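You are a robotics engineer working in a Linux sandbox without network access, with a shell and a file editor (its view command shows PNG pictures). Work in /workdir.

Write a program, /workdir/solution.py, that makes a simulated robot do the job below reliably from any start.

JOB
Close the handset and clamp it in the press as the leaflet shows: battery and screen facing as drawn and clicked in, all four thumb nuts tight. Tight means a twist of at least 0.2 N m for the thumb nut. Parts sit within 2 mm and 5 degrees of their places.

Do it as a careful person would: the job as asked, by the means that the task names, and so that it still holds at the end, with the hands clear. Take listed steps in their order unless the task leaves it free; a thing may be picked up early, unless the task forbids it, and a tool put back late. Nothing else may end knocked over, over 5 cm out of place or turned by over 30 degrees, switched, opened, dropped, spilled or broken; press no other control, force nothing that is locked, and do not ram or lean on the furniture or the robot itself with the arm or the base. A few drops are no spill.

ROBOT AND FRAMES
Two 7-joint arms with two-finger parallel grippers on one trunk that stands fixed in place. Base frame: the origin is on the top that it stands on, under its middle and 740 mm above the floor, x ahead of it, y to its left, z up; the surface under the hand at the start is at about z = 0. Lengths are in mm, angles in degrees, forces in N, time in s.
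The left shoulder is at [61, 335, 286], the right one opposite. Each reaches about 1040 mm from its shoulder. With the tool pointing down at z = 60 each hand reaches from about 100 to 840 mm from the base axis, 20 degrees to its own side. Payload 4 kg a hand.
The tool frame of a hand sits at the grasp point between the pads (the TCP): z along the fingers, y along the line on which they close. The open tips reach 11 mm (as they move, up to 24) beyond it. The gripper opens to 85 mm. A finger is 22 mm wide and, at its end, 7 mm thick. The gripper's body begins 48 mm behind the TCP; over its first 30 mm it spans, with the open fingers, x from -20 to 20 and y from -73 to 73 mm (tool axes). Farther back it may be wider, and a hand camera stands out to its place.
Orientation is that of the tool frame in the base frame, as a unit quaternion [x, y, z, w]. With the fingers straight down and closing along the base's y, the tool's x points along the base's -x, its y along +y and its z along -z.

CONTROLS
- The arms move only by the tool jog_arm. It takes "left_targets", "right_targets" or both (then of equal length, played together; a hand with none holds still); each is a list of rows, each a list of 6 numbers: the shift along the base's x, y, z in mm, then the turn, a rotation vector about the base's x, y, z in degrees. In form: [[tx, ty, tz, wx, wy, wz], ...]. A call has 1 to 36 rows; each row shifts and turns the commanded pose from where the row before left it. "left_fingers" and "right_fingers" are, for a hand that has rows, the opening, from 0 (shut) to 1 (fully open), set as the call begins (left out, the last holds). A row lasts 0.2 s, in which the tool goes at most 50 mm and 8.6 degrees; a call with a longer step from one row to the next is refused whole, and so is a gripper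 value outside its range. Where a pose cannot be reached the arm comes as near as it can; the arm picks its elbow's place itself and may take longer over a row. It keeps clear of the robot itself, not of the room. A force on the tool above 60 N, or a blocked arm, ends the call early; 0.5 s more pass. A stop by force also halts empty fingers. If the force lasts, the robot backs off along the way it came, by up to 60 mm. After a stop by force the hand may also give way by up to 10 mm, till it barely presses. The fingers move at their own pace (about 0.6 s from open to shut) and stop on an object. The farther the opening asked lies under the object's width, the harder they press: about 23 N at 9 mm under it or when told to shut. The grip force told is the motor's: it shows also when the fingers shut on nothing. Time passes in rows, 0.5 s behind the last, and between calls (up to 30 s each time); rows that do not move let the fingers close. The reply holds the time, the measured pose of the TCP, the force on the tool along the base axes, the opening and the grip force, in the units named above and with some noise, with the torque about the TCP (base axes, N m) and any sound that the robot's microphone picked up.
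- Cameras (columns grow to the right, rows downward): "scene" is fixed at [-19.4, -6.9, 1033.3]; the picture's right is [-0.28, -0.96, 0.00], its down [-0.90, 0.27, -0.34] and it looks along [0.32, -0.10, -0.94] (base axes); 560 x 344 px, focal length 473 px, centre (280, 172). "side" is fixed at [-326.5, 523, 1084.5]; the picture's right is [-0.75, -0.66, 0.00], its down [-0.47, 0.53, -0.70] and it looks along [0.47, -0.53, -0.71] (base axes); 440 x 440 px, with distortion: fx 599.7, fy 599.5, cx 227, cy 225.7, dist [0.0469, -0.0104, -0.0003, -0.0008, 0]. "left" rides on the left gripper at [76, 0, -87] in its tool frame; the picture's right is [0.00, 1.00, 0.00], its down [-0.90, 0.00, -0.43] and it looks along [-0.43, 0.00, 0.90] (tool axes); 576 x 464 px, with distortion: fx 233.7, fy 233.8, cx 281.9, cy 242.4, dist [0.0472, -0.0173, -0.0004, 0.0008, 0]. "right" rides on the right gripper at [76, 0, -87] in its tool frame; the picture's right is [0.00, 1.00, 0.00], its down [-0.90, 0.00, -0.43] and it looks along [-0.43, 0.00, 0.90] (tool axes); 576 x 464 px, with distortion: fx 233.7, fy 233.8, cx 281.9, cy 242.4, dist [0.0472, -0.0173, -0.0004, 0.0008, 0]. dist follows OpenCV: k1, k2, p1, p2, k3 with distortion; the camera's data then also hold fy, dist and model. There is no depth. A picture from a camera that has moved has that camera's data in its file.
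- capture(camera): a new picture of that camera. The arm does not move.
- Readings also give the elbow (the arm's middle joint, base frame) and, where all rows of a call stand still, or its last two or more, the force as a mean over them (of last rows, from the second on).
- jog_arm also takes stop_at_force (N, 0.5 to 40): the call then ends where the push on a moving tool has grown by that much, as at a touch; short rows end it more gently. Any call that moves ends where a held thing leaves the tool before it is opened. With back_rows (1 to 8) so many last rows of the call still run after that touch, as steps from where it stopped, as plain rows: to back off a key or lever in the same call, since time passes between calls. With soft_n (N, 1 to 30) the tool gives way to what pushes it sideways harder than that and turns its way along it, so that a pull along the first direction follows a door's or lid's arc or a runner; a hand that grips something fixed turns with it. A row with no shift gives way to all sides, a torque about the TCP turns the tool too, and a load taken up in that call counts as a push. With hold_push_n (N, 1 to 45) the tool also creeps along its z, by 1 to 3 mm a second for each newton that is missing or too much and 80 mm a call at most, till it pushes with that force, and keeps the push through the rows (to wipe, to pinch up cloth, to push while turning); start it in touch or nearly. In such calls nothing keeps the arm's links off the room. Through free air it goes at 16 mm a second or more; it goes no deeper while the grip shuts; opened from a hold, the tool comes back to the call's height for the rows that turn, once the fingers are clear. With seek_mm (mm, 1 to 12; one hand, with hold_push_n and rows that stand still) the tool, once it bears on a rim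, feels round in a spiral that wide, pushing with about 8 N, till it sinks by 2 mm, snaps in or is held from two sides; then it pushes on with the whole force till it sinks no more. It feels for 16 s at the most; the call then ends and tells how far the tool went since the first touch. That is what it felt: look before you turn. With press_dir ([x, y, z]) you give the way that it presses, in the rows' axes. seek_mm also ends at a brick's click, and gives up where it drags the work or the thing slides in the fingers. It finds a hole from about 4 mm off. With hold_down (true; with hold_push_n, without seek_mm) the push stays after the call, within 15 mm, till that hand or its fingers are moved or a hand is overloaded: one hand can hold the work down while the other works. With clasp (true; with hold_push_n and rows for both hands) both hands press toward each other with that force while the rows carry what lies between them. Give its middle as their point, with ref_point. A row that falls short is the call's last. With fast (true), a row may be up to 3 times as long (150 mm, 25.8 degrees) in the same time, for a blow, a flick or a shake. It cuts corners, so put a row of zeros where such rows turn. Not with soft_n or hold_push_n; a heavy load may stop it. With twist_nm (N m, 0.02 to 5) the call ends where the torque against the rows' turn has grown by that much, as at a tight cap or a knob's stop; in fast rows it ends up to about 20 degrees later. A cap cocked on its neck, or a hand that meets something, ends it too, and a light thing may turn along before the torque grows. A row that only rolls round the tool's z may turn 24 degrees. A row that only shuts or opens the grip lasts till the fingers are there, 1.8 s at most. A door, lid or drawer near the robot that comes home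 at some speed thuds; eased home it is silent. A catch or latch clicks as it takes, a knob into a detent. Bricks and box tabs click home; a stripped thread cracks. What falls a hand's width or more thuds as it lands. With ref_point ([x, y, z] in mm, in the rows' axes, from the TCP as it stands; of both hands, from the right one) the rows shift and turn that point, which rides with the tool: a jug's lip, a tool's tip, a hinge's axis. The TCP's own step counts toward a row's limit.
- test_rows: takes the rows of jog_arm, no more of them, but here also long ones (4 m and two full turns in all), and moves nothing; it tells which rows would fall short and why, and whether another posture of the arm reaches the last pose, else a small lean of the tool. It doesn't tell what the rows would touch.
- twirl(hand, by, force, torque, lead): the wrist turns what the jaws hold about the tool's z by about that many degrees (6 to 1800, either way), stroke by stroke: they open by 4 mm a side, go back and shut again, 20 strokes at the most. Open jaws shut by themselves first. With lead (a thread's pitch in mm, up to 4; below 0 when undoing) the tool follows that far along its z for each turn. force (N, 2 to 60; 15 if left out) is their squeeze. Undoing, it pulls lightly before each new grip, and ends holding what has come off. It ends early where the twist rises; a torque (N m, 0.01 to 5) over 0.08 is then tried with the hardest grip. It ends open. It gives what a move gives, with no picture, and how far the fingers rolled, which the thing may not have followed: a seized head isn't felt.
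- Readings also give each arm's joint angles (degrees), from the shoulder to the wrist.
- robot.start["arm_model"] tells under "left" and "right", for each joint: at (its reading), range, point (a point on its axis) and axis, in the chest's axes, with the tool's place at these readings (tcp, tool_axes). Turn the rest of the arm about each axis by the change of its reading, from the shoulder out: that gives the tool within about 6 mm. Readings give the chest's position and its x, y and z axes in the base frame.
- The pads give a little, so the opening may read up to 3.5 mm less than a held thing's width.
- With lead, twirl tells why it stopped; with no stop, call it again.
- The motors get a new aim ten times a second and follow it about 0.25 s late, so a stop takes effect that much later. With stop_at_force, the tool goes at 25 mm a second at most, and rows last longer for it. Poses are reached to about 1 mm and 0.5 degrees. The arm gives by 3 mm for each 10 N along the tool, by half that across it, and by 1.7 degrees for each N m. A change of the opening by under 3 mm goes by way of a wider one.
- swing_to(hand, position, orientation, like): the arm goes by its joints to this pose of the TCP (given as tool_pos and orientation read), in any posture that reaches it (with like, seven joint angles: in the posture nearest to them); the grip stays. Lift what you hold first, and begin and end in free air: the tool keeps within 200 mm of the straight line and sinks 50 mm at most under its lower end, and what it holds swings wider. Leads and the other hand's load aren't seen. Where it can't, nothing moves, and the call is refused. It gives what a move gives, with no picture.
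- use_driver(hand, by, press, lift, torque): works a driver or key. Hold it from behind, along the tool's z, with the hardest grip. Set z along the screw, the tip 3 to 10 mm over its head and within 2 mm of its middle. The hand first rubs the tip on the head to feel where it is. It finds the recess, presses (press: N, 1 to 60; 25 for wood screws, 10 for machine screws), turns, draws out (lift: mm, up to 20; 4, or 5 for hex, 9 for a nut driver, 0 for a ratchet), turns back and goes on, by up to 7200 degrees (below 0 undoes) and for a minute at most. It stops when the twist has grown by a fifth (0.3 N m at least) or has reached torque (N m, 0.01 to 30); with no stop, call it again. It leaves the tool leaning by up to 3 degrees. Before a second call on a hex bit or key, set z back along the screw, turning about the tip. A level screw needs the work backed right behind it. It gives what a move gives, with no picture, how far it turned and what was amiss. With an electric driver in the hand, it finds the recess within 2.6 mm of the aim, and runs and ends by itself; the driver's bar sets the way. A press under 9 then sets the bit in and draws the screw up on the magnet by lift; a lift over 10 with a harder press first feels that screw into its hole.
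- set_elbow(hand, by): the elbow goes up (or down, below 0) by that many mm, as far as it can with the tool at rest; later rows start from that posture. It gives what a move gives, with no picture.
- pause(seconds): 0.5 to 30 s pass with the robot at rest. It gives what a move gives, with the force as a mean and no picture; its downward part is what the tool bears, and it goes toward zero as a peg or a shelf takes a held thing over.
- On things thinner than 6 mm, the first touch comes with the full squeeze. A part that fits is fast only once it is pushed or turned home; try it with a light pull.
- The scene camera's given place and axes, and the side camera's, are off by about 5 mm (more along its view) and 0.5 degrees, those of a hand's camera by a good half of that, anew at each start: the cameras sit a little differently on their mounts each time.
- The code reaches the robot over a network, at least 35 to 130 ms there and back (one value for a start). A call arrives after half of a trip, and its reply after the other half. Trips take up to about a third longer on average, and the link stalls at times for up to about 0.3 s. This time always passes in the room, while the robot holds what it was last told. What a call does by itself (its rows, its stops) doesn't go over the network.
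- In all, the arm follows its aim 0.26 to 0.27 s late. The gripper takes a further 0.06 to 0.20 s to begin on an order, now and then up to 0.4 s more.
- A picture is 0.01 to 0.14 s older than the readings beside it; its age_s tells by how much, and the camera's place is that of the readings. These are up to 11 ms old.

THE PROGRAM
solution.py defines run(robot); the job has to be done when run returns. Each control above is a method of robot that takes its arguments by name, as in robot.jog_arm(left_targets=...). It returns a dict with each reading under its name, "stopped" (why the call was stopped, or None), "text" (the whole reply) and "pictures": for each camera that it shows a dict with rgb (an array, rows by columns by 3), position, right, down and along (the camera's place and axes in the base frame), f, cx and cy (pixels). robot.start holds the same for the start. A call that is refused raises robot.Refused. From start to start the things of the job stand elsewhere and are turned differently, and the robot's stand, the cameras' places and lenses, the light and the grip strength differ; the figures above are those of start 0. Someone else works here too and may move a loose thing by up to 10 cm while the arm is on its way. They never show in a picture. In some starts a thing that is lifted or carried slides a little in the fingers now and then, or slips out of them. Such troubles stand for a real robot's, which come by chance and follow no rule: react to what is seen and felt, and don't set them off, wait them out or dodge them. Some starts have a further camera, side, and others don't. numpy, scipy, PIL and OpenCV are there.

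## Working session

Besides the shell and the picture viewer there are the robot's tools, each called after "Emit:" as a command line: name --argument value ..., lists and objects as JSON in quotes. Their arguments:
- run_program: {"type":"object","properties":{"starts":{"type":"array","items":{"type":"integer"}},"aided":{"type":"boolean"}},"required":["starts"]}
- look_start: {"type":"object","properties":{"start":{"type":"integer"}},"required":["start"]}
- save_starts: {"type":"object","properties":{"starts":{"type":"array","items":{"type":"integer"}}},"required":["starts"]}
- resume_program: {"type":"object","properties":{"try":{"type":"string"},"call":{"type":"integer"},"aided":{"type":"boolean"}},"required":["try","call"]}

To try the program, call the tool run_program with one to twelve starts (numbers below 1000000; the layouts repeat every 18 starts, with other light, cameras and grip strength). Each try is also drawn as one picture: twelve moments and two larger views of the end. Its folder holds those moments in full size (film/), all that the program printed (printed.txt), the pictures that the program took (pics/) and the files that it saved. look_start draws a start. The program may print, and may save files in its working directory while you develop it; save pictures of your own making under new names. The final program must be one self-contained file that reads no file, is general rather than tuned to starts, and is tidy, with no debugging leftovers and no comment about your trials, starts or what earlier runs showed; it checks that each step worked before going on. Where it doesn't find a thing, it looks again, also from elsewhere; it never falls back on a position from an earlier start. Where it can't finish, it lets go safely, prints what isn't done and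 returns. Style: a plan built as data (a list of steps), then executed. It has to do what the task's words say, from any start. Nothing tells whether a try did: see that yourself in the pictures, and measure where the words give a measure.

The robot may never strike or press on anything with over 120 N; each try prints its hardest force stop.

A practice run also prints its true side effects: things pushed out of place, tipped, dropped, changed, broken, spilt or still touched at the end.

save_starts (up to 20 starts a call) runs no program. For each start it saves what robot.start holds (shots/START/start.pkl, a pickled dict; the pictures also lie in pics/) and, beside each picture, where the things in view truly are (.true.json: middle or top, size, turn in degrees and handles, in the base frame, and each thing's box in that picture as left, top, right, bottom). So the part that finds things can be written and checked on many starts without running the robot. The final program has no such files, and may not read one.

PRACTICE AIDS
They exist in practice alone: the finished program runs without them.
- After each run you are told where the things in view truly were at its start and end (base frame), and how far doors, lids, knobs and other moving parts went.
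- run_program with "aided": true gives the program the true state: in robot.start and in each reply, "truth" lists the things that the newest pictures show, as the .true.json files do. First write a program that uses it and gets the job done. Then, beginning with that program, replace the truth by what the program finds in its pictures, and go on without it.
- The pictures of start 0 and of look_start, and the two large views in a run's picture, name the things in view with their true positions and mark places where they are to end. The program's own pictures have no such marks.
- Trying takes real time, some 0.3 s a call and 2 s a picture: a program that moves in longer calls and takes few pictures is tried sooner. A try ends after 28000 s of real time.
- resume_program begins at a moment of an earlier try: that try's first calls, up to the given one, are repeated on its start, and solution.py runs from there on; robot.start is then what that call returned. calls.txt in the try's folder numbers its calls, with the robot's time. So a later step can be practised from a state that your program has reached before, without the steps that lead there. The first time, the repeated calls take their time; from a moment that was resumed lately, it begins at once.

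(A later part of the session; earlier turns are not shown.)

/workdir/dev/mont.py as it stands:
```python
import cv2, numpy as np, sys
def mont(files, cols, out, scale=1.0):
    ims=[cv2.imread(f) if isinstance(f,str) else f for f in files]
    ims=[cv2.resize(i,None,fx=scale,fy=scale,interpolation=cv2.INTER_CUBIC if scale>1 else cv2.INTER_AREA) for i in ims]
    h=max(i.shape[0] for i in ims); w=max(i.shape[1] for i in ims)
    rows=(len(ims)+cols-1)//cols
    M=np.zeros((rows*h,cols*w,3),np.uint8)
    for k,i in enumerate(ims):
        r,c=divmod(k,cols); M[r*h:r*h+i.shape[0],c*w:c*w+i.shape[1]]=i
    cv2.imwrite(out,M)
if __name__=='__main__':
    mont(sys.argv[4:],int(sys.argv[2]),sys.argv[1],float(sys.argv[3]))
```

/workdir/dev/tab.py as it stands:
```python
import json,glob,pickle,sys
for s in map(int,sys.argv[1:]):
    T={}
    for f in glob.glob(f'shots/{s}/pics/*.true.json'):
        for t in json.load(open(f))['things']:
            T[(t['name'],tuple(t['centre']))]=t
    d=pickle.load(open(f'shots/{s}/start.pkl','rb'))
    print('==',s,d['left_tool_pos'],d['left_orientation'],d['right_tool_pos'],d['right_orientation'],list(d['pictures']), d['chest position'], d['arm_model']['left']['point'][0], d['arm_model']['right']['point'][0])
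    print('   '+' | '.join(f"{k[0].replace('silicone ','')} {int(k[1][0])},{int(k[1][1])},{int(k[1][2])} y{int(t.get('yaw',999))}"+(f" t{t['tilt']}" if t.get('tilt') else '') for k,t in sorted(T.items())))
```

Emit:
save_starts --starts '[18,19,20,21,22,23,24,25,26,27,28,29,30,31,32,33,34,35]'

```text
shots/18: start.pkl, pics/000_scene.true.json, pics/000_right.true.json, pics/000_left.true.json, pics/000_side.true.json
shots/19: start.pkl, pics/000_scene.true.json, pics/000_right.true.json, pics/000_left.true.json, pics/000_side.true.json
shots/20: start.pkl, pics/000_scene.true.json, pics/000_right.true.json, pics/000_left.true.json, pics/000_side.true.json
shots/21: start.pkl, pics/000_scene.true.json, pics/000_right.true.json, pics/000_left.true.json, pics/000_side.true.json
shots/22: start.pkl, pics/000_scene.true.json, pics/000_right.true.json, pics/000_left.true.json, pics/000_side.true.json
shots/23: start.pkl, pics/000_scene.true.json, pics/000_right.true.json, pics/000_left.true.json, pics/000_side.true.json
shots/24: start.pkl, pics/000_scene.true.json, pics/000_right.true.json, pics/000_left.true.json, pics/000_side.true.json
shots/25: start.pkl, pics/000_scene.true.json, pics/000_right.true.json, pics/000_left.true.json, pics/000_side.true.json
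shots/26: start.pkl, pics/000_scene.true.json, pics/000_right.true.json, pics/000_left.true.json, pics/000_side.true.json
shots/27: start.pkl, pics/000_scene.true.json, pics/000_right.true.json, pics/000_left.true.json, pics/000_side.true.json
shots/28: start.pkl, pics/000_scene.true.json, pics/000_right.true.json, pics/000_left.true.json, pics/000_side.true.json
shots/29: start.pkl, pics/000_scene.true.json, pics/000_right.true.json, pics/000_left.true.json, pics/000_side.true.json
shots/30: start.pkl, pics/000_scene.true.json, pics/000_right.true.json, pics/000_left.true.json, pics/000_side.true.json
shots/31: start.pkl, pics/000_scene.true.json, pics/000_right.true.json, pics/000_left.true.json, pics/000_side.true.json
shots/32: start.pkl, pics/000_scene.true.json, pics/000_right.true.json, pics/000_left.true.json, pics/000_side.true.json
shots/33: start.pkl, pics/000_scene.true.json, pics/000_right.true.json, pics/000_left.true.json, pics/000_side.true.json
shots/34: start.pkl, pics/000_scene.true.json, pics/000_right.true.json, pics/000_left.true.json, pics/000_side.true.json
shots/35: start.pkl, pics/000_scene.true.json, pics/000_right.true.json, pics/000_left.true.json, pics/000_side.true.json
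```

Emit:
look_start --start 2

```text
clock: 0.0
left_tool_pos: [459.1, 23.2, 247.1]
left_orientation: [0.0, 1.0, 0.0, 0.0]
left_contact_force: [0.0, 0.2, 0.8]
left_ft_torque: [-0.02, 0.03, -0.01]
left_finger_gap: 85.1
left_grasp_force: 0.0
left_joint angles: [36.6, 29.1, -1.3, 78.8, 0.6, 72.1, 142.0]
left_elbow: [228.1, 211.0, 653.1]
right_tool_pos: [498.6, -373.7, 312.8]
right_orientation: [-0.001, 1.0, 0.0, 0.001]
right_contact_force: [0.0, 0.4, 0.8]
right_ft_torque: [0.0, 0.01, -0.02]
right_finger_gap: 85.1
right_grasp_force: 0.2
right_joint angles: [38.0, 29.3, 71.2, 84.8, -27.7, 85.4, -146.9]
right_elbow: [230.7, -210.0, 652.0]
chest position: [-0.0, 0.2, 285.8]
chest axes: [[1.0, 0.0004, 0.0], [-0.0004, 1.0, 0.0], [0.0, 0.0, 1.0]]
pictures: runs/003_start2/pics/000_scene.png, runs/003_start2/pics/000_right.png, runs/003_start2/pics/000_left.png, runs/003_start2/pics/000_side.png
```

```bash
cd /workdir; python3 dev/tab.py 18 19 20 25 34 | cut -c1-900; python3 dev/mont.py dev/a.png 3 1 $(for i in 0 1 2 3 4 5 ; do echo shots/$i/pics/000_left.png; done); python3 dev/mont.py dev/b.png 3 1 $(for i in 3 4 5 9 10 13; do echo shots/$i/pics/000_right.png; done); python3 - <<'E'
import pickle
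for s in range(36):
    d=pickle.load(open(f'shots/{s}/start.pkl','rb'))
    p=d['pictures']
    print(s,[(k,p[k]['rgb'].shape[:2],round(p[k]['f']),p[k].get('dist')) for k in ['scene','left']], 'side' in p, p['scene']['position'])
E
```

```text
== 18 [537.7, 77.8, 312.8] [0.0, 1.0, 0.0, 0.0] [462.2, -286.2, 264.4] [0.0, 1.0, 0.0, 0.0] ['scene', 'right', 'left', 'side'] [-0.0, -0.0, 285.8] [60.0, 330.0, -128.3] [60.0, -330.0, -128.3]
   blue pad 278,20,16 y-87 | long battery 342,188,16 y-87 | new screen 273,110,16 y-87 | open handset 425,28,17 y-87 | parts board 353,-295,3 y-90 | press base 345,-105,25 y-90 | press plate 403,-300,22 y-99 | red pad 420,118,17 y-87 | stop sleeve 194,-283,7 y82 t90 | stop sleeve 262,-195,15 y-117 | stop sleeve 286,-304,15 y47 | stop sleeve 447,-417,10 y-161 | thumb nut 106,-137,8 y-44 | thumb nut 147,-311,8 y63 | thumb nut 169,-84,8 y9 | thumb nut 225,-401,13 y144
== 19 [373.2, -47.5, 280.1] [0.0, 1.0, 0.0, 0.0] [457.9, -597.2, 243.9] [0.0, 1.0, 0.0, 0.0] ['scene', 'right', 'left', 'side'] [0.0, -0.0, 285.8] [60.0, 330.0, -128.3] [60.0, -330.0, -128.3]
   blue pad 140,-22,16 y-89 | leaflet 564,-155,133 y-90 | long battery 210,144,16 y-89 | new screen 138,68,16 y-89 | open handset 287,-20,17 y-89 | press base 295,-155,25 y-90 | press plate 357,-336,22 y-109 | red pad 285,70,17 y-89 | stop sleeve 3,-433,10 y-37 | stop sleeve 80,-445,10 y-30 | stop sleeve 129,-162,10 y15 | stop sleeve 221,-403,15 y93 | thumb nut 119,-200,8 y176 | thumb nut 196,-306,13 y46 | thumb nut 364,-465,8 y108 t4 | thumb nut 417,-179,8 y-142
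== 20 [540.0, 59.4, 308.7] [0.0, 1.0, 0.0, 0.0] [353.7, -293.5, 347.2] [0.0, 1.0, 0.0, 0.0] ['scene', 'right', 'left', 'side'] [-0.1, -0.1, 285.7] [60.0, 330.0, -128.3] [60.0, -330.0, -128.3]
   blue pad 280,15,16 y-90 | leaflet 614,-105,133 y-90 | long battery 353,180,16 y-90 | new screen 280,105,16 y-90 | open handset 427,15,17 y-90 | press base 345,-105,25 y-90 | press plate 423,-290,22 y-90 | red pad 427,105,17 y-90 | stop sleeve 188,-134,10 y162 | stop sleeve 231,-89,10 y86 | stop sleeve 345,-384,15 y-24 | stop sleeve 465,-101,10 y-85 | thumb nut 117,-103,8 y-161 | thumb nut 152,-236,8 y83 | thumb nut 184,-82,8 y17 | thumb nut 240,-293,13 y-108
== 25 [543.6, -2.1, 281.2] [0.0, 1.0, 0.0, 0.0] [209.5, -781.5, 295.1] [0.0, 1.0, 0.0, 0.0] ['scene', 'right', 'left', 'side'] [-0.1, 0.1, 285.7] [60.0, 330.0, -128.3] [60.0, -330.0, -128.3]
   blue pad 266,-274,16 y-89 | leaflet 574,170,133 y-90 | long battery 337,-109,16 y-89 | new screen 265,-184,16 y-89 | open handset 413,-273,17 y-89 | press base 345,-405,25 y-90 | press plate 423,-590,22 y-90 | red pad 412,-183,17 y-89 | stop sleeve 149,-615,10 y27 | stop sleeve 179,-344,10 y-5 | stop sleeve 392,-683,15 y116 | stop sleeve 465,-383,10 y91 | thumb nut 86,-688,8 y-174 | thumb nut 177,-459,8 y25 | thumb nut 222,-673,13 y114 | thumb nut 293,-560,13 y94
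== 34 [453.0, -79.1, 314.2] [0.0, 1.0, 0.0, 0.0] [62.1, -676.6, 346.2] [0.0, 1.0, 0.0, 0.0] ['scene', 'right', 'left', 'side'] [0.2, -0.0, 285.8] [60.0, 330.0, -128.3] [60.0, -330.0, -128.3]
   blue pad 237,-261,16 y-91 | long battery 313,-98,16 y-91 | new screen 239,-171,16 y-91 | open handset 384,-264,17 y-91 | press base 345,-405,25 y-90 | press plate 418,-648,22 y93 | red scrap tray 365,20,15 y-90 | red pad 386,-174,17 y-91 | stop sleeve 132,-579,10 y-157 | stop sleeve 143,-436,10 y88 | stop sleeve 185,-608,10 y-86 | stop sleeve 451,-361,10 y92 | thumb nut 99,-679,8 y-4 | thumb nut 111,-500,8 y114 | thumb nut 210,-432,8 y-59 | thumb nut 303,-510,13 y33
0 [('scene', (344, 560), 473, None), ('left', (464, 576), 234, array([ 0.0472, -0.0173, -0.0004,  0.0008,  0.    ]))] True [ -19.4   -6.9 1033.3]
1 [('scene', (344, 560), 473, None), ('left', (464, 576), 234, array([ 0.0472, -0.0173, -0.0004,  0.0008,  0.    ]))] True [  258.2 -1043.2   990.5]
2 [('scene', (344, 560), 461, None), ('left', (464, 576), 234, array([ 0.0472, -0.0173, -0.0004,  0.0008,  0.    ]))] True [458.3 -98.2 976. ]
3 [('scene', (344, 560), 403, None), ('left', (464, 576), 234, array([ 0.0472, -0.0173, -0.0004,  0.0008,  0.    ]))] True [-106.9 -117.5  939.5]
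4 [('scene', (344, 560), 410, None), ('left', (464, 576), 234, array([ 0.0472, -0.0173, -0.0004,  0.0008,  0.    ]))] True [ -90.9 -112.8  949.7]
5 [('scene', (344, 560), 395, None), ('left', (464, 576), 234, array([ 0.0472, -0.0173, -0.0004,  0.0008,  0.    ]))] True [-32.1 -41.9 964.3]
6 [('scene', (344, 560), 473, None), ('left', (464, 576), 234, array([ 0.0472, -0.0173, -0.0004,  0.0008,  0.    ]))] True [ 51.5 -92.  986.9]
7 [('scene', (344, 560), 360, None), ('left', (464, 576), 234, array([ 0.0472, -0.0173, -0.0004,  0.0008,  0.    ]))] True [  28.4 -993.2  767.4]
8 [('scene', (344, 560), 473, None), ('left', (464, 576), 234, array([ 0.0472, -0.0173, -0.0004,  0.0008,  0.    ]))] True [179.3 -46.9 980.8]
9 [('scene', (344, 560), 339, None), ('left', (464, 576), 234, array([ 0.0472, -0.0173, -0.0004,  0.0008,  0.    ]))] True [-116.9 -410.2  816.7]
10 [('scene', (344, 560), 415, None), ('left', (464, 576), 234, array([ 0.0472, -0.0173, -0.0004,  0.0008,  0.    ]))] True [  70.1   92.1 1015.6]
11 [('scene', (344, 560), 464, None), ('left', (464, 576), 234, array([ 0.0472, -0.0173, -0.0004,  0.0008,  0.    ]))] True [ 13.6 -30.  994.5]
12 [('scene', (344, 560), 377, None), ('left', (464, 576), 234, array([ 0.0472, -0.0173, -0.0004,  0.0008,  0.    ]))] True [-92.5 331.6 878.3]
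13 [('scene', (344, 560), 408, None), ('left', (464, 576), 234, array([ 0.0472, -0.0173, -0.0004,  0.0008,  0.    ]))] True [-35.   37.1 984.6]
14 [('scene', (344, 560), 410, None), ('left', (464, 576), 234, array([ 0.0472, -0.0173, -0.0004,  0.0008,  0.    ]))] True [-186.1 -495.6  841. ]
15 [('scene', (344, 560), 473, None), ('left', (464, 576), 234, array([ 0.0472, -0.0173, -0.0004,  0.0008,  0.    ]))] True [  -9.9 -165.4  995.8]
16 [('scene', (344, 560), 473, None), ('left', (464, 576), 234, array([ 0.0472, -0.0173, -0.0004,  0.0008,  0.    ]))] True [ 442.4 -443.4 1059.2]
17 [('scene', (344, 560), 457, None), ('left', (464, 576), 234, array([ 0.0472, -0.0173, -0.0004,  0.0008,  0.    ]))] True [-176.5  442.1  760.4]
18 [('scene', (344, 560), 361, None), ('left', (464, 576), 234, array([ 0.0472, -0.0173, -0.0004,  0.0008,  0.    ]))] True [ 108.6  -69.1 1030.9]
19 [('scene', (344, 560), 468, None), ('left', (464, 576), 234, array([ 0.0472, -0.0173, -0.0004,  0.0008,  0.    ]))] True [   2.2 -162.4 1059.2]
20 [('scene', (344, 560), 412, None), ('left', (464, 576), 234, array([ 0.0472, -0.0173, -0.0004,  0.0008,  0.    ]))] True [  16.8 -189.1  934.8]
21 [('scene', (344, 560), 404, None), ('left', (464, 576), 234, array([ 0.0472, -0.0173, -0.0004,  0.0008,  0.    ]))] True [-74.3 -22.7 980.2]
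22 [('scene', (344, 560), 436, None), ('left', (464, 576), 234, array([ 0.0472, -0.0173, -0.0004,  0.0008,  0.    ]))] True [ 111.5 -149.7 1006.5]
23 [('scene', (344, 560), 400, None), ('left', (464, 576), 234, array([ 0.0472, -0.0173, -0.0004,  0.0008,  0.    ]))] True [-11.1  -2.9 958. ]
24 [('scene', (344, 560), 402, None), ('left', (464, 576), 234, array([ 0.0472, -0.0173, -0.0004,  0.0008,  0.    ]))] True [-19.6 -26.5 953.7]
25 [('scene', (344, 560), 473, None), ('left', (464, 576), 234, array([ 0.0472, -0.0173, -0.0004,  0.0008,  0.    ]))] True [ 481.1 -417.7 1108.7]
26 [('scene', (344, 560), 473, None), ('left', (464, 576), 234, array([ 0.0472, -0.0173, -0.0004,  0.0008,  0.    ]))] True [109.9 -48.4 966.9]
27 [('scene', (344, 560), 464, None), ('left', (464, 576), 234, array([ 0.0472, -0.0173, -0.0004,  0.0008,  0.    ]))] True [296.8 774.  371.9]
28 [('scene', (344, 560), 402, None), ('left', (464, 576), 234, array([ 0.0472, -0.0173, -0.0004,  0.0008,  0.    ]))] True [ 541.4 -689.4  627.8]
29 [('scene', (344, 560), 432, None), ('left', (464, 576), 234, array([ 0.0472, -0.0173, -0.0004,  0.0008,  0.    ]))] True [-1.000e-01 -3.154e+02  9.709e+02]
30 [('scene', (344, 560), 473, None), ('left', (464, 576), 234, array([ 0.0472, -0.0173, -0.0004,  0.0008,  0.    ]))] True [426.5 486.  830.8]
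31 [('scene', (344, 560), 424, None), ('left', (464, 576), 234, array([ 0.0472, -0.0173, -0.0004,  0.0008,  0.    ]))] True [   6.7   33.5 1008.7]
32 [('scene', (344, 560), 445, None), ('left', (464, 576), 234, array([ 0.0472, -0.0173, -0.0004,  0.0008,  0.    ]))] True [-79.1 110.8 968.4]
33 [('scene', (344, 560), 443, None), ('left', (464, 576), 234, array([ 0.0472, -0.0173, -0.0004,  0.0008,  0.    ]))] True [ -22.2 -902.2  599.6]
34 [('scene', (344, 560), 473, None), ('left', (464, 576), 234, array([ 0.0472, -0.0173, -0.0004,  0.0008,  0.    ]))] True [ -169.4 -1295.5   831.5]
35 [('scene', (344, 560), 473, None), ('left', (464, 576), 234, array([ 0.0472, -0.0173, -0.0004,  0.0008,  0.    ]))] True [-182.1  444.7  744.8]
```

View /workdir/dev/a.png

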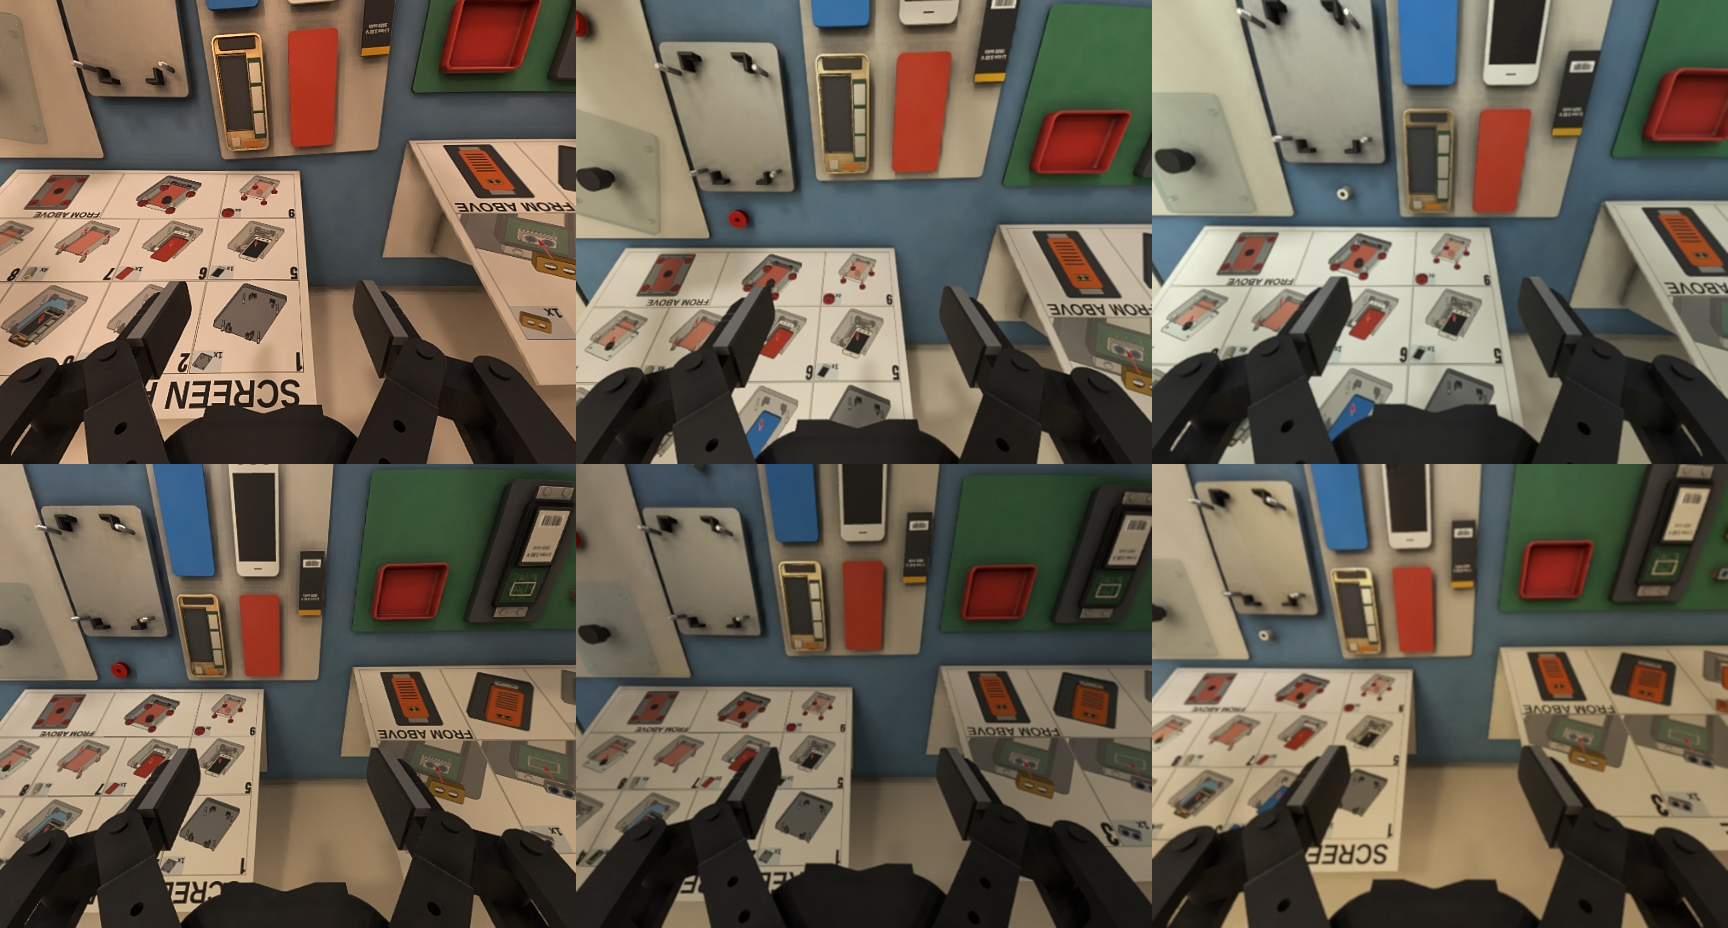

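View /workdir/dev/b.png

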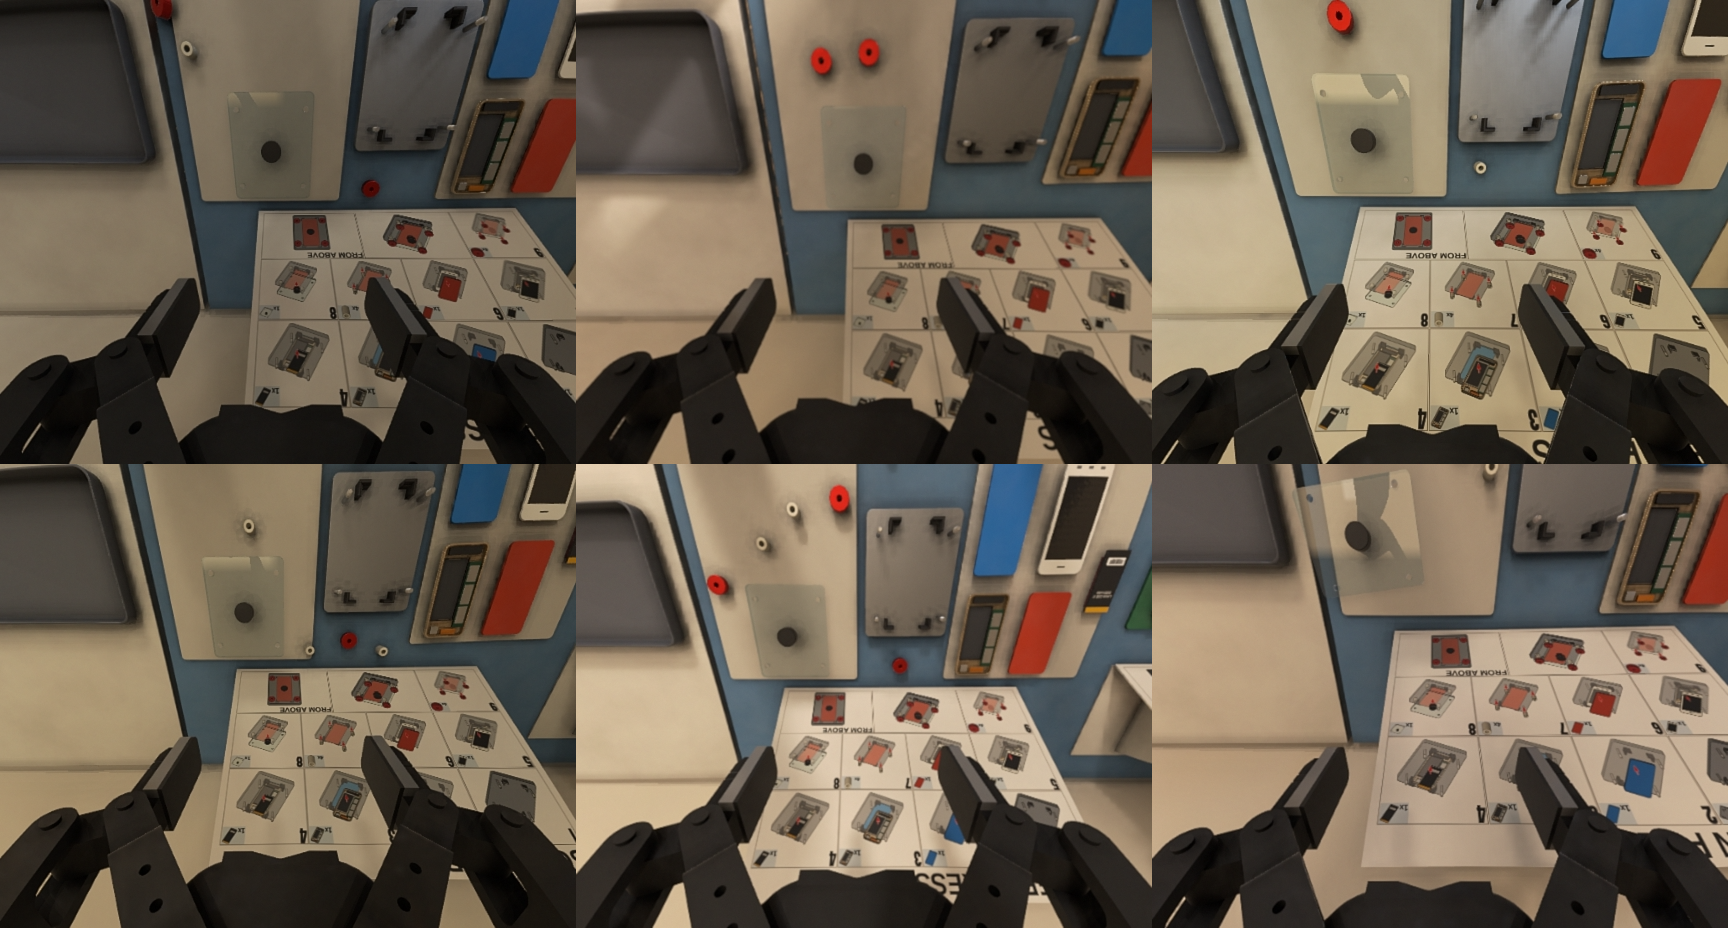

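```bash
cd /workdir; cat > dev/xlib.py <<'E'
import numpy as np, cv2, pickle, time
from scipy.spatial.transform import Rotation as Rot
np.set_printoptions(precision=2, suppress=True, linewidth=200)
DOWN = Rot.from_quat([0,1,0,0])
def ori(yaw=0, pitch=0, roll=0):
    return Rot.from_euler('z',yaw,degrees=True)*Rot.from_euler('y',-pitch,degrees=True)*Rot.from_euler('x',roll,degrees=True)*DOWN
class X:
    def __init__(s, robot):
        s.r=robot; s.last=robot.start; s.n=0
    def pos(s,h): return np.array(s.last[h+'_tool_pos'],float)
    def rot(s,h): return Rot.from_quat(s.last[h+'_orientation'])
    def show(s,h,tag=''):
        l=s.last
        e=(s.rot(h)*DOWN.inv()).as_rotvec(degrees=True)
        print(tag,'t',l['clock'],h,l[h+'_tool_pos'],e,'F',l[h+'_contact_force'],'T',l[h+'_ft_torque'],'gap',l[h+'_finger_gap'],l[h+'_grasp_force'],'J',l[h+'_joint angles'],'STOP' if l['stopped'] else '',l['stopped'] or '', [x for x in l['text'].split('\n') if not x.startswith(('left_','right_','clock','chest'))])
    def jog(s,h,rows,fingers=None,**kw):
        a={h+'_targets':[[float(v) for v in r] for r in rows]}
        if fingers is not None: a[h+'_fingers']=float(np.clip(fingers/85,0,1))
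        s.last=s.r.jog_arm(**a,**kw); return s.last
    def go(s,h,p=None,R=None,fingers=None,step=35,**kw):
        p=s.pos(h) if p is None else np.array(p,float); R=s.rot(h) if R is None else R
        d=p-s.pos(h); w=(R*s.rot(h).inv()).as_rotvec(degrees=True)
        n=int(max(1,np.ceil(np.linalg.norm(d)/step),np.ceil(np.linalg.norm(w)/8)))
        rows=[list(d/n)+list(w/n)]*n
        while rows:
            s.jog(h,rows[:36],fingers,**kw); rows=rows[36:]
            if s.last['stopped']: break
        return s.last
    def snap(s,cam,name):
        r=s.r.capture(camera=cam); p=r['pictures'][cam]
        d={k:(np.array(v) if k=='rgb' else v) for k,v in p.items()}
        d['read']={k:v for k,v in r.items() if k not in('pictures',)}
        pickle.dump(d,open(name+'.pkl','wb')); cv2.imwrite(name+'.png',d['rgb'][:,:,::-1]); return d
E
cat dev/xlib.py > solution.py; cat >> solution.py <<'E'
def run(robot):
    x=X(robot)
    print(robot.start.keys()); print([a for a in dir(robot) if not a.startswith('_')])
    x.go('left',[330,330,300],ori()); x.show('left'); print(x.last['text']); print(x.last.keys(), x.last['pictures'].keys())
    x.go('right',[400,-300,300],ori()); x.show('right')
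    n=np.array([-0.866,0,0.5]); u=np.array([0.5,0,0.866]); o=np.array([518,-105,0])
    k=0
    for v in (270,190,120):
        for y in (-150,-50,50,150)[::1 if v!=190 else -1]:
            p=o+u*v+n*45+np.array([0,y,0])
            x.go('right',p,ori(0,50)); x.show('right',str(p))
            x.snap('right',f'leaf_{v}_{y}')
    x.go('right',[400,-105,250],ori())
    for nm,p in dict(base=[345,-105,100],base2=[390,-105,80],hand=[450,15,70],scr=[310,100,70],bat=[390,180,70],plate=[440,-290,100],nut=[220,-110,60]).items():
        x.go('right',[*x.pos('right')[:2],120],ori())
        x.go('right',[*p[:2],120],ori())
        x.go('right',p,ori()); x.show('right',str(p)); x.snap('right',nm)
E
```

```text
(no output)
```

Emit:
run_program --starts '[2]' --aided true

```text
start 2: the program ran to its end; ended at 50 s after 55 calls; force stops 0; side effects: none; picture: runs/004_start2/film.png
truly, at the start (base frame, mm): press base middle [345.0, -105.0, 25.0], turned -90.0 degrees; blue silicone pad middle [280.0, 15.0, 16.0], turned -90.0 degrees; red silicone pad middle [427.0, 105.0, 17.0], turned -90.0 degrees; open handset middle [427.0, 15.0, 17.0], turned -90.0 degrees; press plate middle [423.0, -290.0, 22.0], turned -90.0 degrees; stop sleeve middle [465.0, -101.0, 10.0], turned -85.0 degrees; stop sleeve middle [345.0, -384.0, 15.0], turned -23.0 degrees; stop sleeve middle [188.0, -134.0, 10.0], turned 162.0 degrees; stop sleeve middle [231.0, -89.0, 10.0], turned 86.0 degrees; long battery middle [353.0, 180.0, 16.0], turned -90.0 degrees; new screen middle [280.0, 105.0, 16.0], turned -90.0 degrees; thumb nut middle [152.0, -236.0, 8.0], turned 83.0 degrees; thumb nut middle [117.0, -103.0, 8.0], turned -161.0 degrees; thumb nut middle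 [185.0, -82.0, 8.0], turned 17.0 degrees; thumb nut middle [240.0, -293.0, 13.0], turned -108.0 degrees; leaflet middle [614.0, -105.0, 133.0], turned -90.0 degrees
truly, at the end (base frame, mm): press base middle [345.0, -105.0, 25.0], turned -90.0 degrees; blue silicone pad middle [280.0, 15.0, 16.0], turned -90.0 degrees; red silicone pad middle [427.0, 105.0, 17.0], turned -90.0 degrees; open handset middle [427.0, 15.0, 17.0], turned -90.0 degrees; press plate middle [423.0, -290.0, 22.0], turned -90.0 degrees; stop sleeve middle [465.0, -101.0, 10.0], turned -85.0 degrees; stop sleeve middle [345.0, -384.0, 15.0], turned -23.0 degrees; stop sleeve middle [188.0, -134.0, 10.0], turned 162.0 degrees; stop sleeve middle [231.0, -89.0, 10.0], turned 86.0 degrees; long battery middle [353.0, 180.0, 16.0], turned -90.0 degrees; new screen middle [280.0, 105.0, 16.0], turned -90.0 degrees; thumb nut middle [152.0, -236.0, 8.0], turned 83.0 degrees; thumb nut middle [117.0, -103.0, 8.0], turned -161.0 degrees; thumb nut middle [185.0, -82.0, 8.0], turned 17.0 degrees; thumb nut middle [240.0, -293.0, 13.0], turned -108.0 degrees; parts board middle [353.0, -295.0, 3.0], turned -90.0 degrees
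80.0, -360.0]"]
[ 539.03 -155.    126.42] t 19.6 right [538.4, -154.9, 124.2] [ -0.12 -50.05   0.  ] F [-0.4, 0.4, -0.4] T [-0.01, 0.0, -0.04] gap 85.1 0.0 J [16.6, 38.2, -26.0, 133.9, -51.2, -53.5, -156.0]   ["right joints allow a turn about the tool's z of: [60.0, -360.0]"]
[539.03 -55.   126.42] t 20.9 right [541.5, -54.5, 127.1] [ -0.24 -50.05  -0.12] F [0.8, 0.3, -0.2] T [0.0, -0.01, -0.04] gap 85.1 0.0 J [29.6, 41.2, -26.4, 120.8, -68.4, -54.0, -145.9]   ["right joints allow a turn about the tool's z of: [30.0, -360.0]"]
[539.03  45.   126.42] t 22.1 right [538.2, 44.5, 128.1] [  0.   -49.54   0.  ] F [-0.5, 0.4, 0.6] T [-0.03, 0.04, -0.02] gap 85.1 0.1 J [39.1, 46.1, -27.1, 105.7, -81.2, -56.9, -134.8]   ["right joints allow a turn about the tool's z of: [40.0, -310.0]"]
[345, -105, 100] t 27.4 right [345.4, -105.8, 99.4] [-0.11  0.11 -0.11] F [-0.1, -0.3, -0.5] T [0.02, -0.01, 0.0] gap 85.1 0.1 J [-4.4, 44.1, -64.9, 117.7, -128.5, -53.6, -89.4]   ["right joints allow a turn about the tool's z of: [130.0, -290.0]"]
[390, -105, 80] t 30.2 right [389.7, -103.9, 81.5] [0. 0. 0.] F [0.2, 0.1, -0.4] T [-0.03, -0.04, 0.0] gap 85.1 0.0 J [-4.8, 49.1, -62.5, 112.1, -125.3, -55.3, -85.5]   ["right joints allow a turn about the tool's z of: [130.0, -280.0]"]
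[450, 15, 70] t 33.6 right [449.7, 15.5, 70.5] [ 0.   -0.11 -0.34] F [-0.4, 0.6, 0.4] T [0.01, -0.02, 0.02] gap 85.1 0.0 J [11.6, 58.2, -57.7, 87.9, -127.0, -64.2, -81.6]   ["right joints allow a turn about the tool's z of: [130.0, -270.0]"]
[310, 100, 70] t 37.4 right [310.3, 98.9, 70.9] [ 0.11  0.11 -0.23] F [0.6, 0.2, 0.3] T [-0.01, 0.01, 0.02] gap 85.1 0.0 J [28.4, 55.5, -56.6, 93.2, -128.2, -60.8, -101.0]   ["right joints allow a turn about the tool's z of: [110.0, -290.0]"]
[390, 180, 70] t 40.7 right [391.1, 178.3, 70.3] [ 0.   -0.46  0.23] F [0.6, 0.3, 0.1] T [-0.02, 0.01, 0.0] gap 85.1 0.1 J [34.6, 64.6, -54.9, 66.6, -128.7, -72.1, -86.6]   ["right joints allow a turn about the tool's z of: [110.0, -270.0]"]
[440, -290, 100] t 45.9 right [440.7, -289.2, 99.8] [-0.46  0.    0.  ] F [-0.5, 0.1, -0.2] T [0.0, -0.02, -0.02] gap 85.1 0.1 J [-35.9, 48.0, -67.8, 114.1, -125.4, -58.5, -59.2]   ["right joints allow a turn about the tool's z of: [160.0, -250.0]"]
[220, -110, 60] t 50.1 right [220.0, -109.0, 59.1] [ 0.34  0.11 -0.11] F [0.7, 0.4, -0.3] T [0.0, -0.02, 0.01] gap 85.1 0.0 J [13.7, 38.3, -55.8, 136.3, -119.6, -35.8, -117.8]   ["right joints allow a turn about the tool's z of: [110.0, -320.0]"]
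```

```bash
cd /workdir; R=runs/004_start2; ls $R $R/pics | head -80; head -50 $R/printed.txt | cut -c1-400; head -20 $R/calls.txt | cut -c1-200; python3 - <<'E'
import cv2,sys
sys.path.insert(0,'dev')
from mont import mont
R='runs/004_start2/'
import glob
fs=[R+f'leaf_{v}_{y}.png' for v in (270,190,120) for y in (150,50,-50,-150)]
ims=[cv2.imread(f)[::-1,::-1][150:,90:490] for f in fs]
mont(ims,4,'dev/a.png',1.2)
E
```

```text
runs/004_start2:
base.pkl
base.png
base2.pkl
base2.png
bat.pkl
bat.png
calls.txt
film
film.png
hand.pkl
hand.png
leaf_120_-150.pkl
leaf_120_-150.png
leaf_120_-50.pkl
leaf_120_-50.png
leaf_120_150.pkl
leaf_120_150.png
leaf_120_50.pkl
leaf_120_50.png
leaf_190_-150.pkl
leaf_190_-150.png
leaf_190_-50.pkl
leaf_190_-50.png
leaf_190_150.pkl
leaf_190_150.png
leaf_190_50.pkl
leaf_190_50.png
leaf_270_-150.pkl
leaf_270_-150.png
leaf_270_-50.pkl
leaf_270_-50.png
leaf_270_150.pkl
leaf_270_150.png
leaf_270_50.pkl
leaf_270_50.png
nut.pkl
nut.png
pics
plate.pkl
plate.png
printed.txt
scr.pkl
scr.png
solution.py

runs/004_start2/pics:
000_left.json
000_left.png
000_right.json
000_right.png
000_scene.json
000_scene.png
000_side.json
000_side.png
005_right.json
005_right.png
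007_right.json
007_right.png
009_right.json
009_right.png
011_right.json
011_right.png
014_right.json
014_right.png
016_right.json
016_right.png
018_right.json
018_right.png
020_right.json
020_right.png
023_right.json
023_right.png
025_right.json
025_right.png
027_right.json
027_right.png
029_right.json
029_right.png
035_right.json
dict_keys(['stopped', 'text', 'clock', 'left_tool_pos', 'left_orientation', 'left_contact_force', 'left_ft_torque', 'left_finger_gap', 'left_grasp_force', 'left_joint angles', 'left_elbow', 'right_tool_pos', 'right_orientation', 'right_contact_force', 'right_ft_torque', 'right_finger_gap', 'right_grasp_force', 'right_joint angles', 'right_elbow', 'chest position', 'chest axes', 'truth', 'pictures'
['Refused', 'start']
 t 3.3 left [330.5, 331.1, 300.3] [-0.11  0.    0.  ] F [0.8, 0.8, 0.4] T [-0.07, -0.02, 0.03] gap 85.1 0.1 J [40.1, -6.3, 36.9, 112.6, 3.9, 72.4, 175.4]   ["left joints allow a turn about the tool's z of: [0.0, -350.0]"]
clock: 3.3
left_tool_pos: [330.5, 331.1, 300.3]
left_orientation: [0.0, 1.0, -0.001, 0.0]
left_contact_force: [0.8, 0.8, 0.4]
left_ft_torque: [-0.07, -0.02, 0.03]
left_finger_gap: 85.1
left_grasp_force: 0.1
left_joint angles: [40.1, -6.3, 36.9, 112.6, 3.9, 72.4, 175.4]
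left_elbow: [31.2, 365.6, 702.5]
right_tool_pos: [498.6, -373.7, 312.8]
right_orientation: [-0.001, 1.0, 0.0, 0.001]
right_contact_force: [0.0, -0.5, 1.2]
right_ft_torque: [0.02, -0.04, 0.02]
right_finger_gap: 85.1
right_grasp_force: 0.0
right_joint angles: [38.0, 29.3, 71.2, 84.8, -27.7, 85.4, -146.9]
right_elbow: [230.7, -210.0, 652.0]
left joints allow a turn about the tool's z of: [0.0, -350.0]
chest position: [-0.0, 0.2, 285.8]
chest axes: [[1.0, 0.0, 0.0], [0.0, 1.0, 0.0], [0.0, 0.0, 1.0]]
dict_keys(['stopped', 'text', 'clock', 'left_tool_pos', 'left_orientation', 'left_contact_force', 'left_ft_torque', 'left_finger_gap', 'left_grasp_force', 'left_joint angles', 'left_elbow', 'right_tool_pos', 'right_orientation', 'right_contact_force', 'right_ft_torque', 'right_finger_gap', 'right_grasp_force', 'right_joint angles', 'right_elbow', "left joints allow a turn about the tool's z of", '
 t 4.6 right [398.8, -301.3, 298.6] [ 0.   -0.34  0.11] F [-0.3, 0.0, -0.5] T [0.0, -0.02, 0.0] gap 85.1 0.1 J [74.2, 18.4, 90.1, 104.2, -19.0, 76.3, -159.4]   ["right joints allow a turn about the tool's z of: [60.0, -350.0]"]
[ 614.03 -255.    256.32] t 8.1 right [615.8, -255.3, 256.9] [ -0.12 -49.54  -0.12] F [-0.5, -0.4, -0.3] T [0.07, -0.01, 0.05] gap 85.1 0.1 J [15.7, 16.1, 3.3, 121.5, -55.8, -11.0, -133.6]   ["right joints allow a turn about the tool's z of: [60.0, -360.0]"]
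[ 614.03 -155.    256.32] t 9.5 right [613.8, -153.6, 256.5] [  0.12 -50.05  -0.24] F [-0.3, -0.1, 0.0] T [0.01, 0.05, -0.01] gap 85.1 0.1 J [36.2, 19.9, 9.2, 116.3, -84.8, -18.7, -116.7]   ["right joints allow a turn about the tool's z of: [60.0, -360.0]"]
[614.03 -55.   256.32] t 10.8 right [614.5, -54.7, 255.9] [  0.   -49.9   -0.12] F [0.2, 1.0, 0.5] T [-0.04, 0.0, -0.05] gap 85.1 0.0 J [43.6, 26.0, 3.8, 105.6, -102.3, -29.0, -105.8]   ["right joints allow a turn about the tool's z of: [70.0, -280.0]"]
[614.03  45.   256.32] t 12.0 right [612.0, 45.5, 255.4] [  0.  -49.9   0. ] F [-0.3, 0.4, -0.3] T [-0.02, 0.03, -0.01] gap 85.1 0.2 J [49.2, 33.7, -1.1, 91.5, -111.7, -39.8, -99.8]   ["right joints allow a turn about the tool's z of: [120.0, -280.0]"]
[574.03  45.   187.04] t 13.3 right [573.4, 44.0, 188.5] [  0.24 -50.05   0.12] F [0.6, -0.6, -0.6] T [-0.03, -0.03, -0.01] gap 85.1 0.1 J [55.7, 37.1, 3.5, 101.1, -99.3, -36.5, -120.3]   ["right joints allow a turn about the tool's z of: [110.0, -290.0]"]
[574.03 -55.   187.04] t 14.7 right [575.5, -55.4, 189.1] [  0.   -50.05   0.  ] F [-0.1, -0.6, -0.5] T [0.04, 0.03, 0.0] gap 85.1 0.1 J [50.1, 30.6, 7.7, 115.5, -80.4, -29.3, -135.2]   ["right joints allow a turn about the tool's z of: [40.0, -360.0]"]
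[ 574.03 -155.    187.04] t 16.1 right [574.7, -154.1, 186.1] [  0.   -50.05   0.12] F [0.2, 0.1, 0.1] T [0.0, -0.02, 0.02] gap 85.1 0.0 J [35.7, 25.9, 4.7, 126.9, -53.1, -28.0, -153.4]   ["right joints allow a turn about the tool's z of: [30.0, -360.0]"]
[ 574.03 -255.    187.04] t 17.3 right [572.2, -254.9, 187.0] [  0.   -50.05   0.12] F [-0.4, -0.2, 0.3] T [-0.01, 0.03, 0.02] gap 85.1 0.0 J [9.6, 22.8, -6.8, 134.2, -29.0, -29.5, -162.5]   ["right joints allow a turn about the tool's z of: [90.0, -360.0]"]
[ 539.03 -255.    126.42] t 18.4 right [539.9, -255.7, 125.5] [  0.   -50.05   0.  ] F [-0.1, 0.5, -1.7] T [0.0, -0.02, 0.01] gap 85.1 0.0 J [1.1, 35.6, -21.0, 142.0, -28.6, -50.9, -163.3]   ["right joints allow a turn about the tool's z of: [80.0, -360.0]"]
[ 539.03 -155.    126.42] t 19.6 right [538.4, -154.9, 124.2] [ -0.12 -50.05   0.  ] F [-0.4, 0.4, -0.4] T [-0.01, 0.0, -0.04] gap 85.1 0.0 J [16.6, 38.2, -26.0, 133.9, -51.2, -53.5, -156.0]   ["right joints allow a turn about the tool's z of: [60.0, -360.0]"]
[539.03 -55.   126.42] t 20.9 right [541.5, -54.5, 127.1] [ -0.24 -50.05  -0.12] F [0.8, 0.3, -0.2] T [0.0, -0.01, -0.04] gap 85.1 0.0 J [29.6, 41.2, -26.4, 120.8, -68.4, -54.0, -145.9]   ["right joints allow a turn about the tool's z of: [30.0, -360.0]"]
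[539.03  45.   126.42] t 22.1 right [538.2, 44.5, 128.1] [  0.   -49.54   0.  ] F [-0.5, 0.4, 0.6] T [-0.03, 0.04, -0.02] gap 85.1 0.1 J [39.1, 46.1, -27.1, 105.7, -81.2, -56.9, -134.8]   ["right joints allow a turn about the tool's z of: [40.0, -310.0]"]
[345, -105, 100] t 27.4 right [345.4, -105.8, 99.4] [-0.11  0.11 -0.11] F [-0.1, -0.3, -0.5] T [0.02, -0.01, 0.0] gap 85.1 0.1 J [-4.4, 44.1, -64.9, 117.7, -128.5, -53.6, -89.4]   ["right joints allow a turn about the tool's z of: [130.0, -290.0]"]
[390, -105, 80] t 30.2 right [389.7, -103.9, 81.5] [0. 0. 0.] F [0.2, 0.1, -0.4] T [-0.03, -0.04, 0.0] gap 85.1 0.0 J [-4.8, 49.1, -62.5, 112.1, -125.3, -55.3, -85.5]   ["right joints allow a turn about the tool's z of: [130.0, -280.0]"]
[450, 15, 70] t 33.6 right [449.7, 15.5, 70.5] [ 0.   -0.11 -0.34] F [-0.4, 0.6, 0.4] T [0.01, -0.02, 0.02] gap 85.1 0.0 J [11.6, 58.2, -57.7, 87.9, -127.0, -64.2, -81.6]   ["right joints allow a turn about the tool's z of: [130.0, -270.0]"]
[310, 100, 70] t 37.4 right [310.3, 98.9, 70.9] [ 0.11  0.11 -0.23] F [0.6, 0.2, 0.3] T [-0.01, 0.01, 0.02] gap 85.1 0.0 J [28.4, 55.5, -56.6, 93.2, -128.2, -60.8, -101.0]   ["right joints allow a turn about the tool's z of: [110.0, -290.0]"]
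[390, 180, 70] t 40.7 right [391.1, 178.3, 70.3] [ 0.   -0.46  0.23] F [0.6, 0.3, 0.1] T [-0.02, 0.01, 0.0] gap 85.1 0.1 J [34.6, 64.6, -54.9, 66.6, -128.7, -72.1, -86.6]   ["right joints allow a turn about the tool's z of: [110.0, -270.0]"]
[440, -290, 100] t 45.9 right [440.7, -289.2, 99.8] [-0.46  0.    0.  ] F [-0.5, 0.1, -0.2] T [0.0, -0.02, -0.02] gap 85.1 0.1 J [-35.9, 48.0, -67.8, 114.1, -125.4, -58.5, -59.2]   ["right joints allow a turn about the tool's z of: [160.0, -250.0]"]
[220, -110, 60] t 50.1 right [220.0, -109.0, 59.1] [ 0.34  0.11 -0.11] F [0.7, 0.4, -0.3] T [0.0, -0.02, 0.01] gap 85.1 0.0 J [13.7, 38.3, -55.8, 136.3, -119.6, -35.8, -117.8]   ["right joints allow a turn about the tool's z of: [110.0, -320.0]"]
1 3.3 s jog_arm
2 4.6 s jog_arm
3 8.1 s jog_arm
4 8.2 s capture
5 9.5 s jog_arm
6 9.6 s capture
7 10.8 s jog_arm
8 10.8 s capture
9 12.0 s jog_arm
10 12.1 s capture
11 13.3 s jog_arm
12 13.3 s capture
13 14.7 s jog_arm
14 14.9 s capture
15 16.1 s jog_arm
16 16.1 s capture
17 17.3 s jog_arm
18 17.4 s capture
19 18.4 s jog_arm
20 18.4 s capture
```

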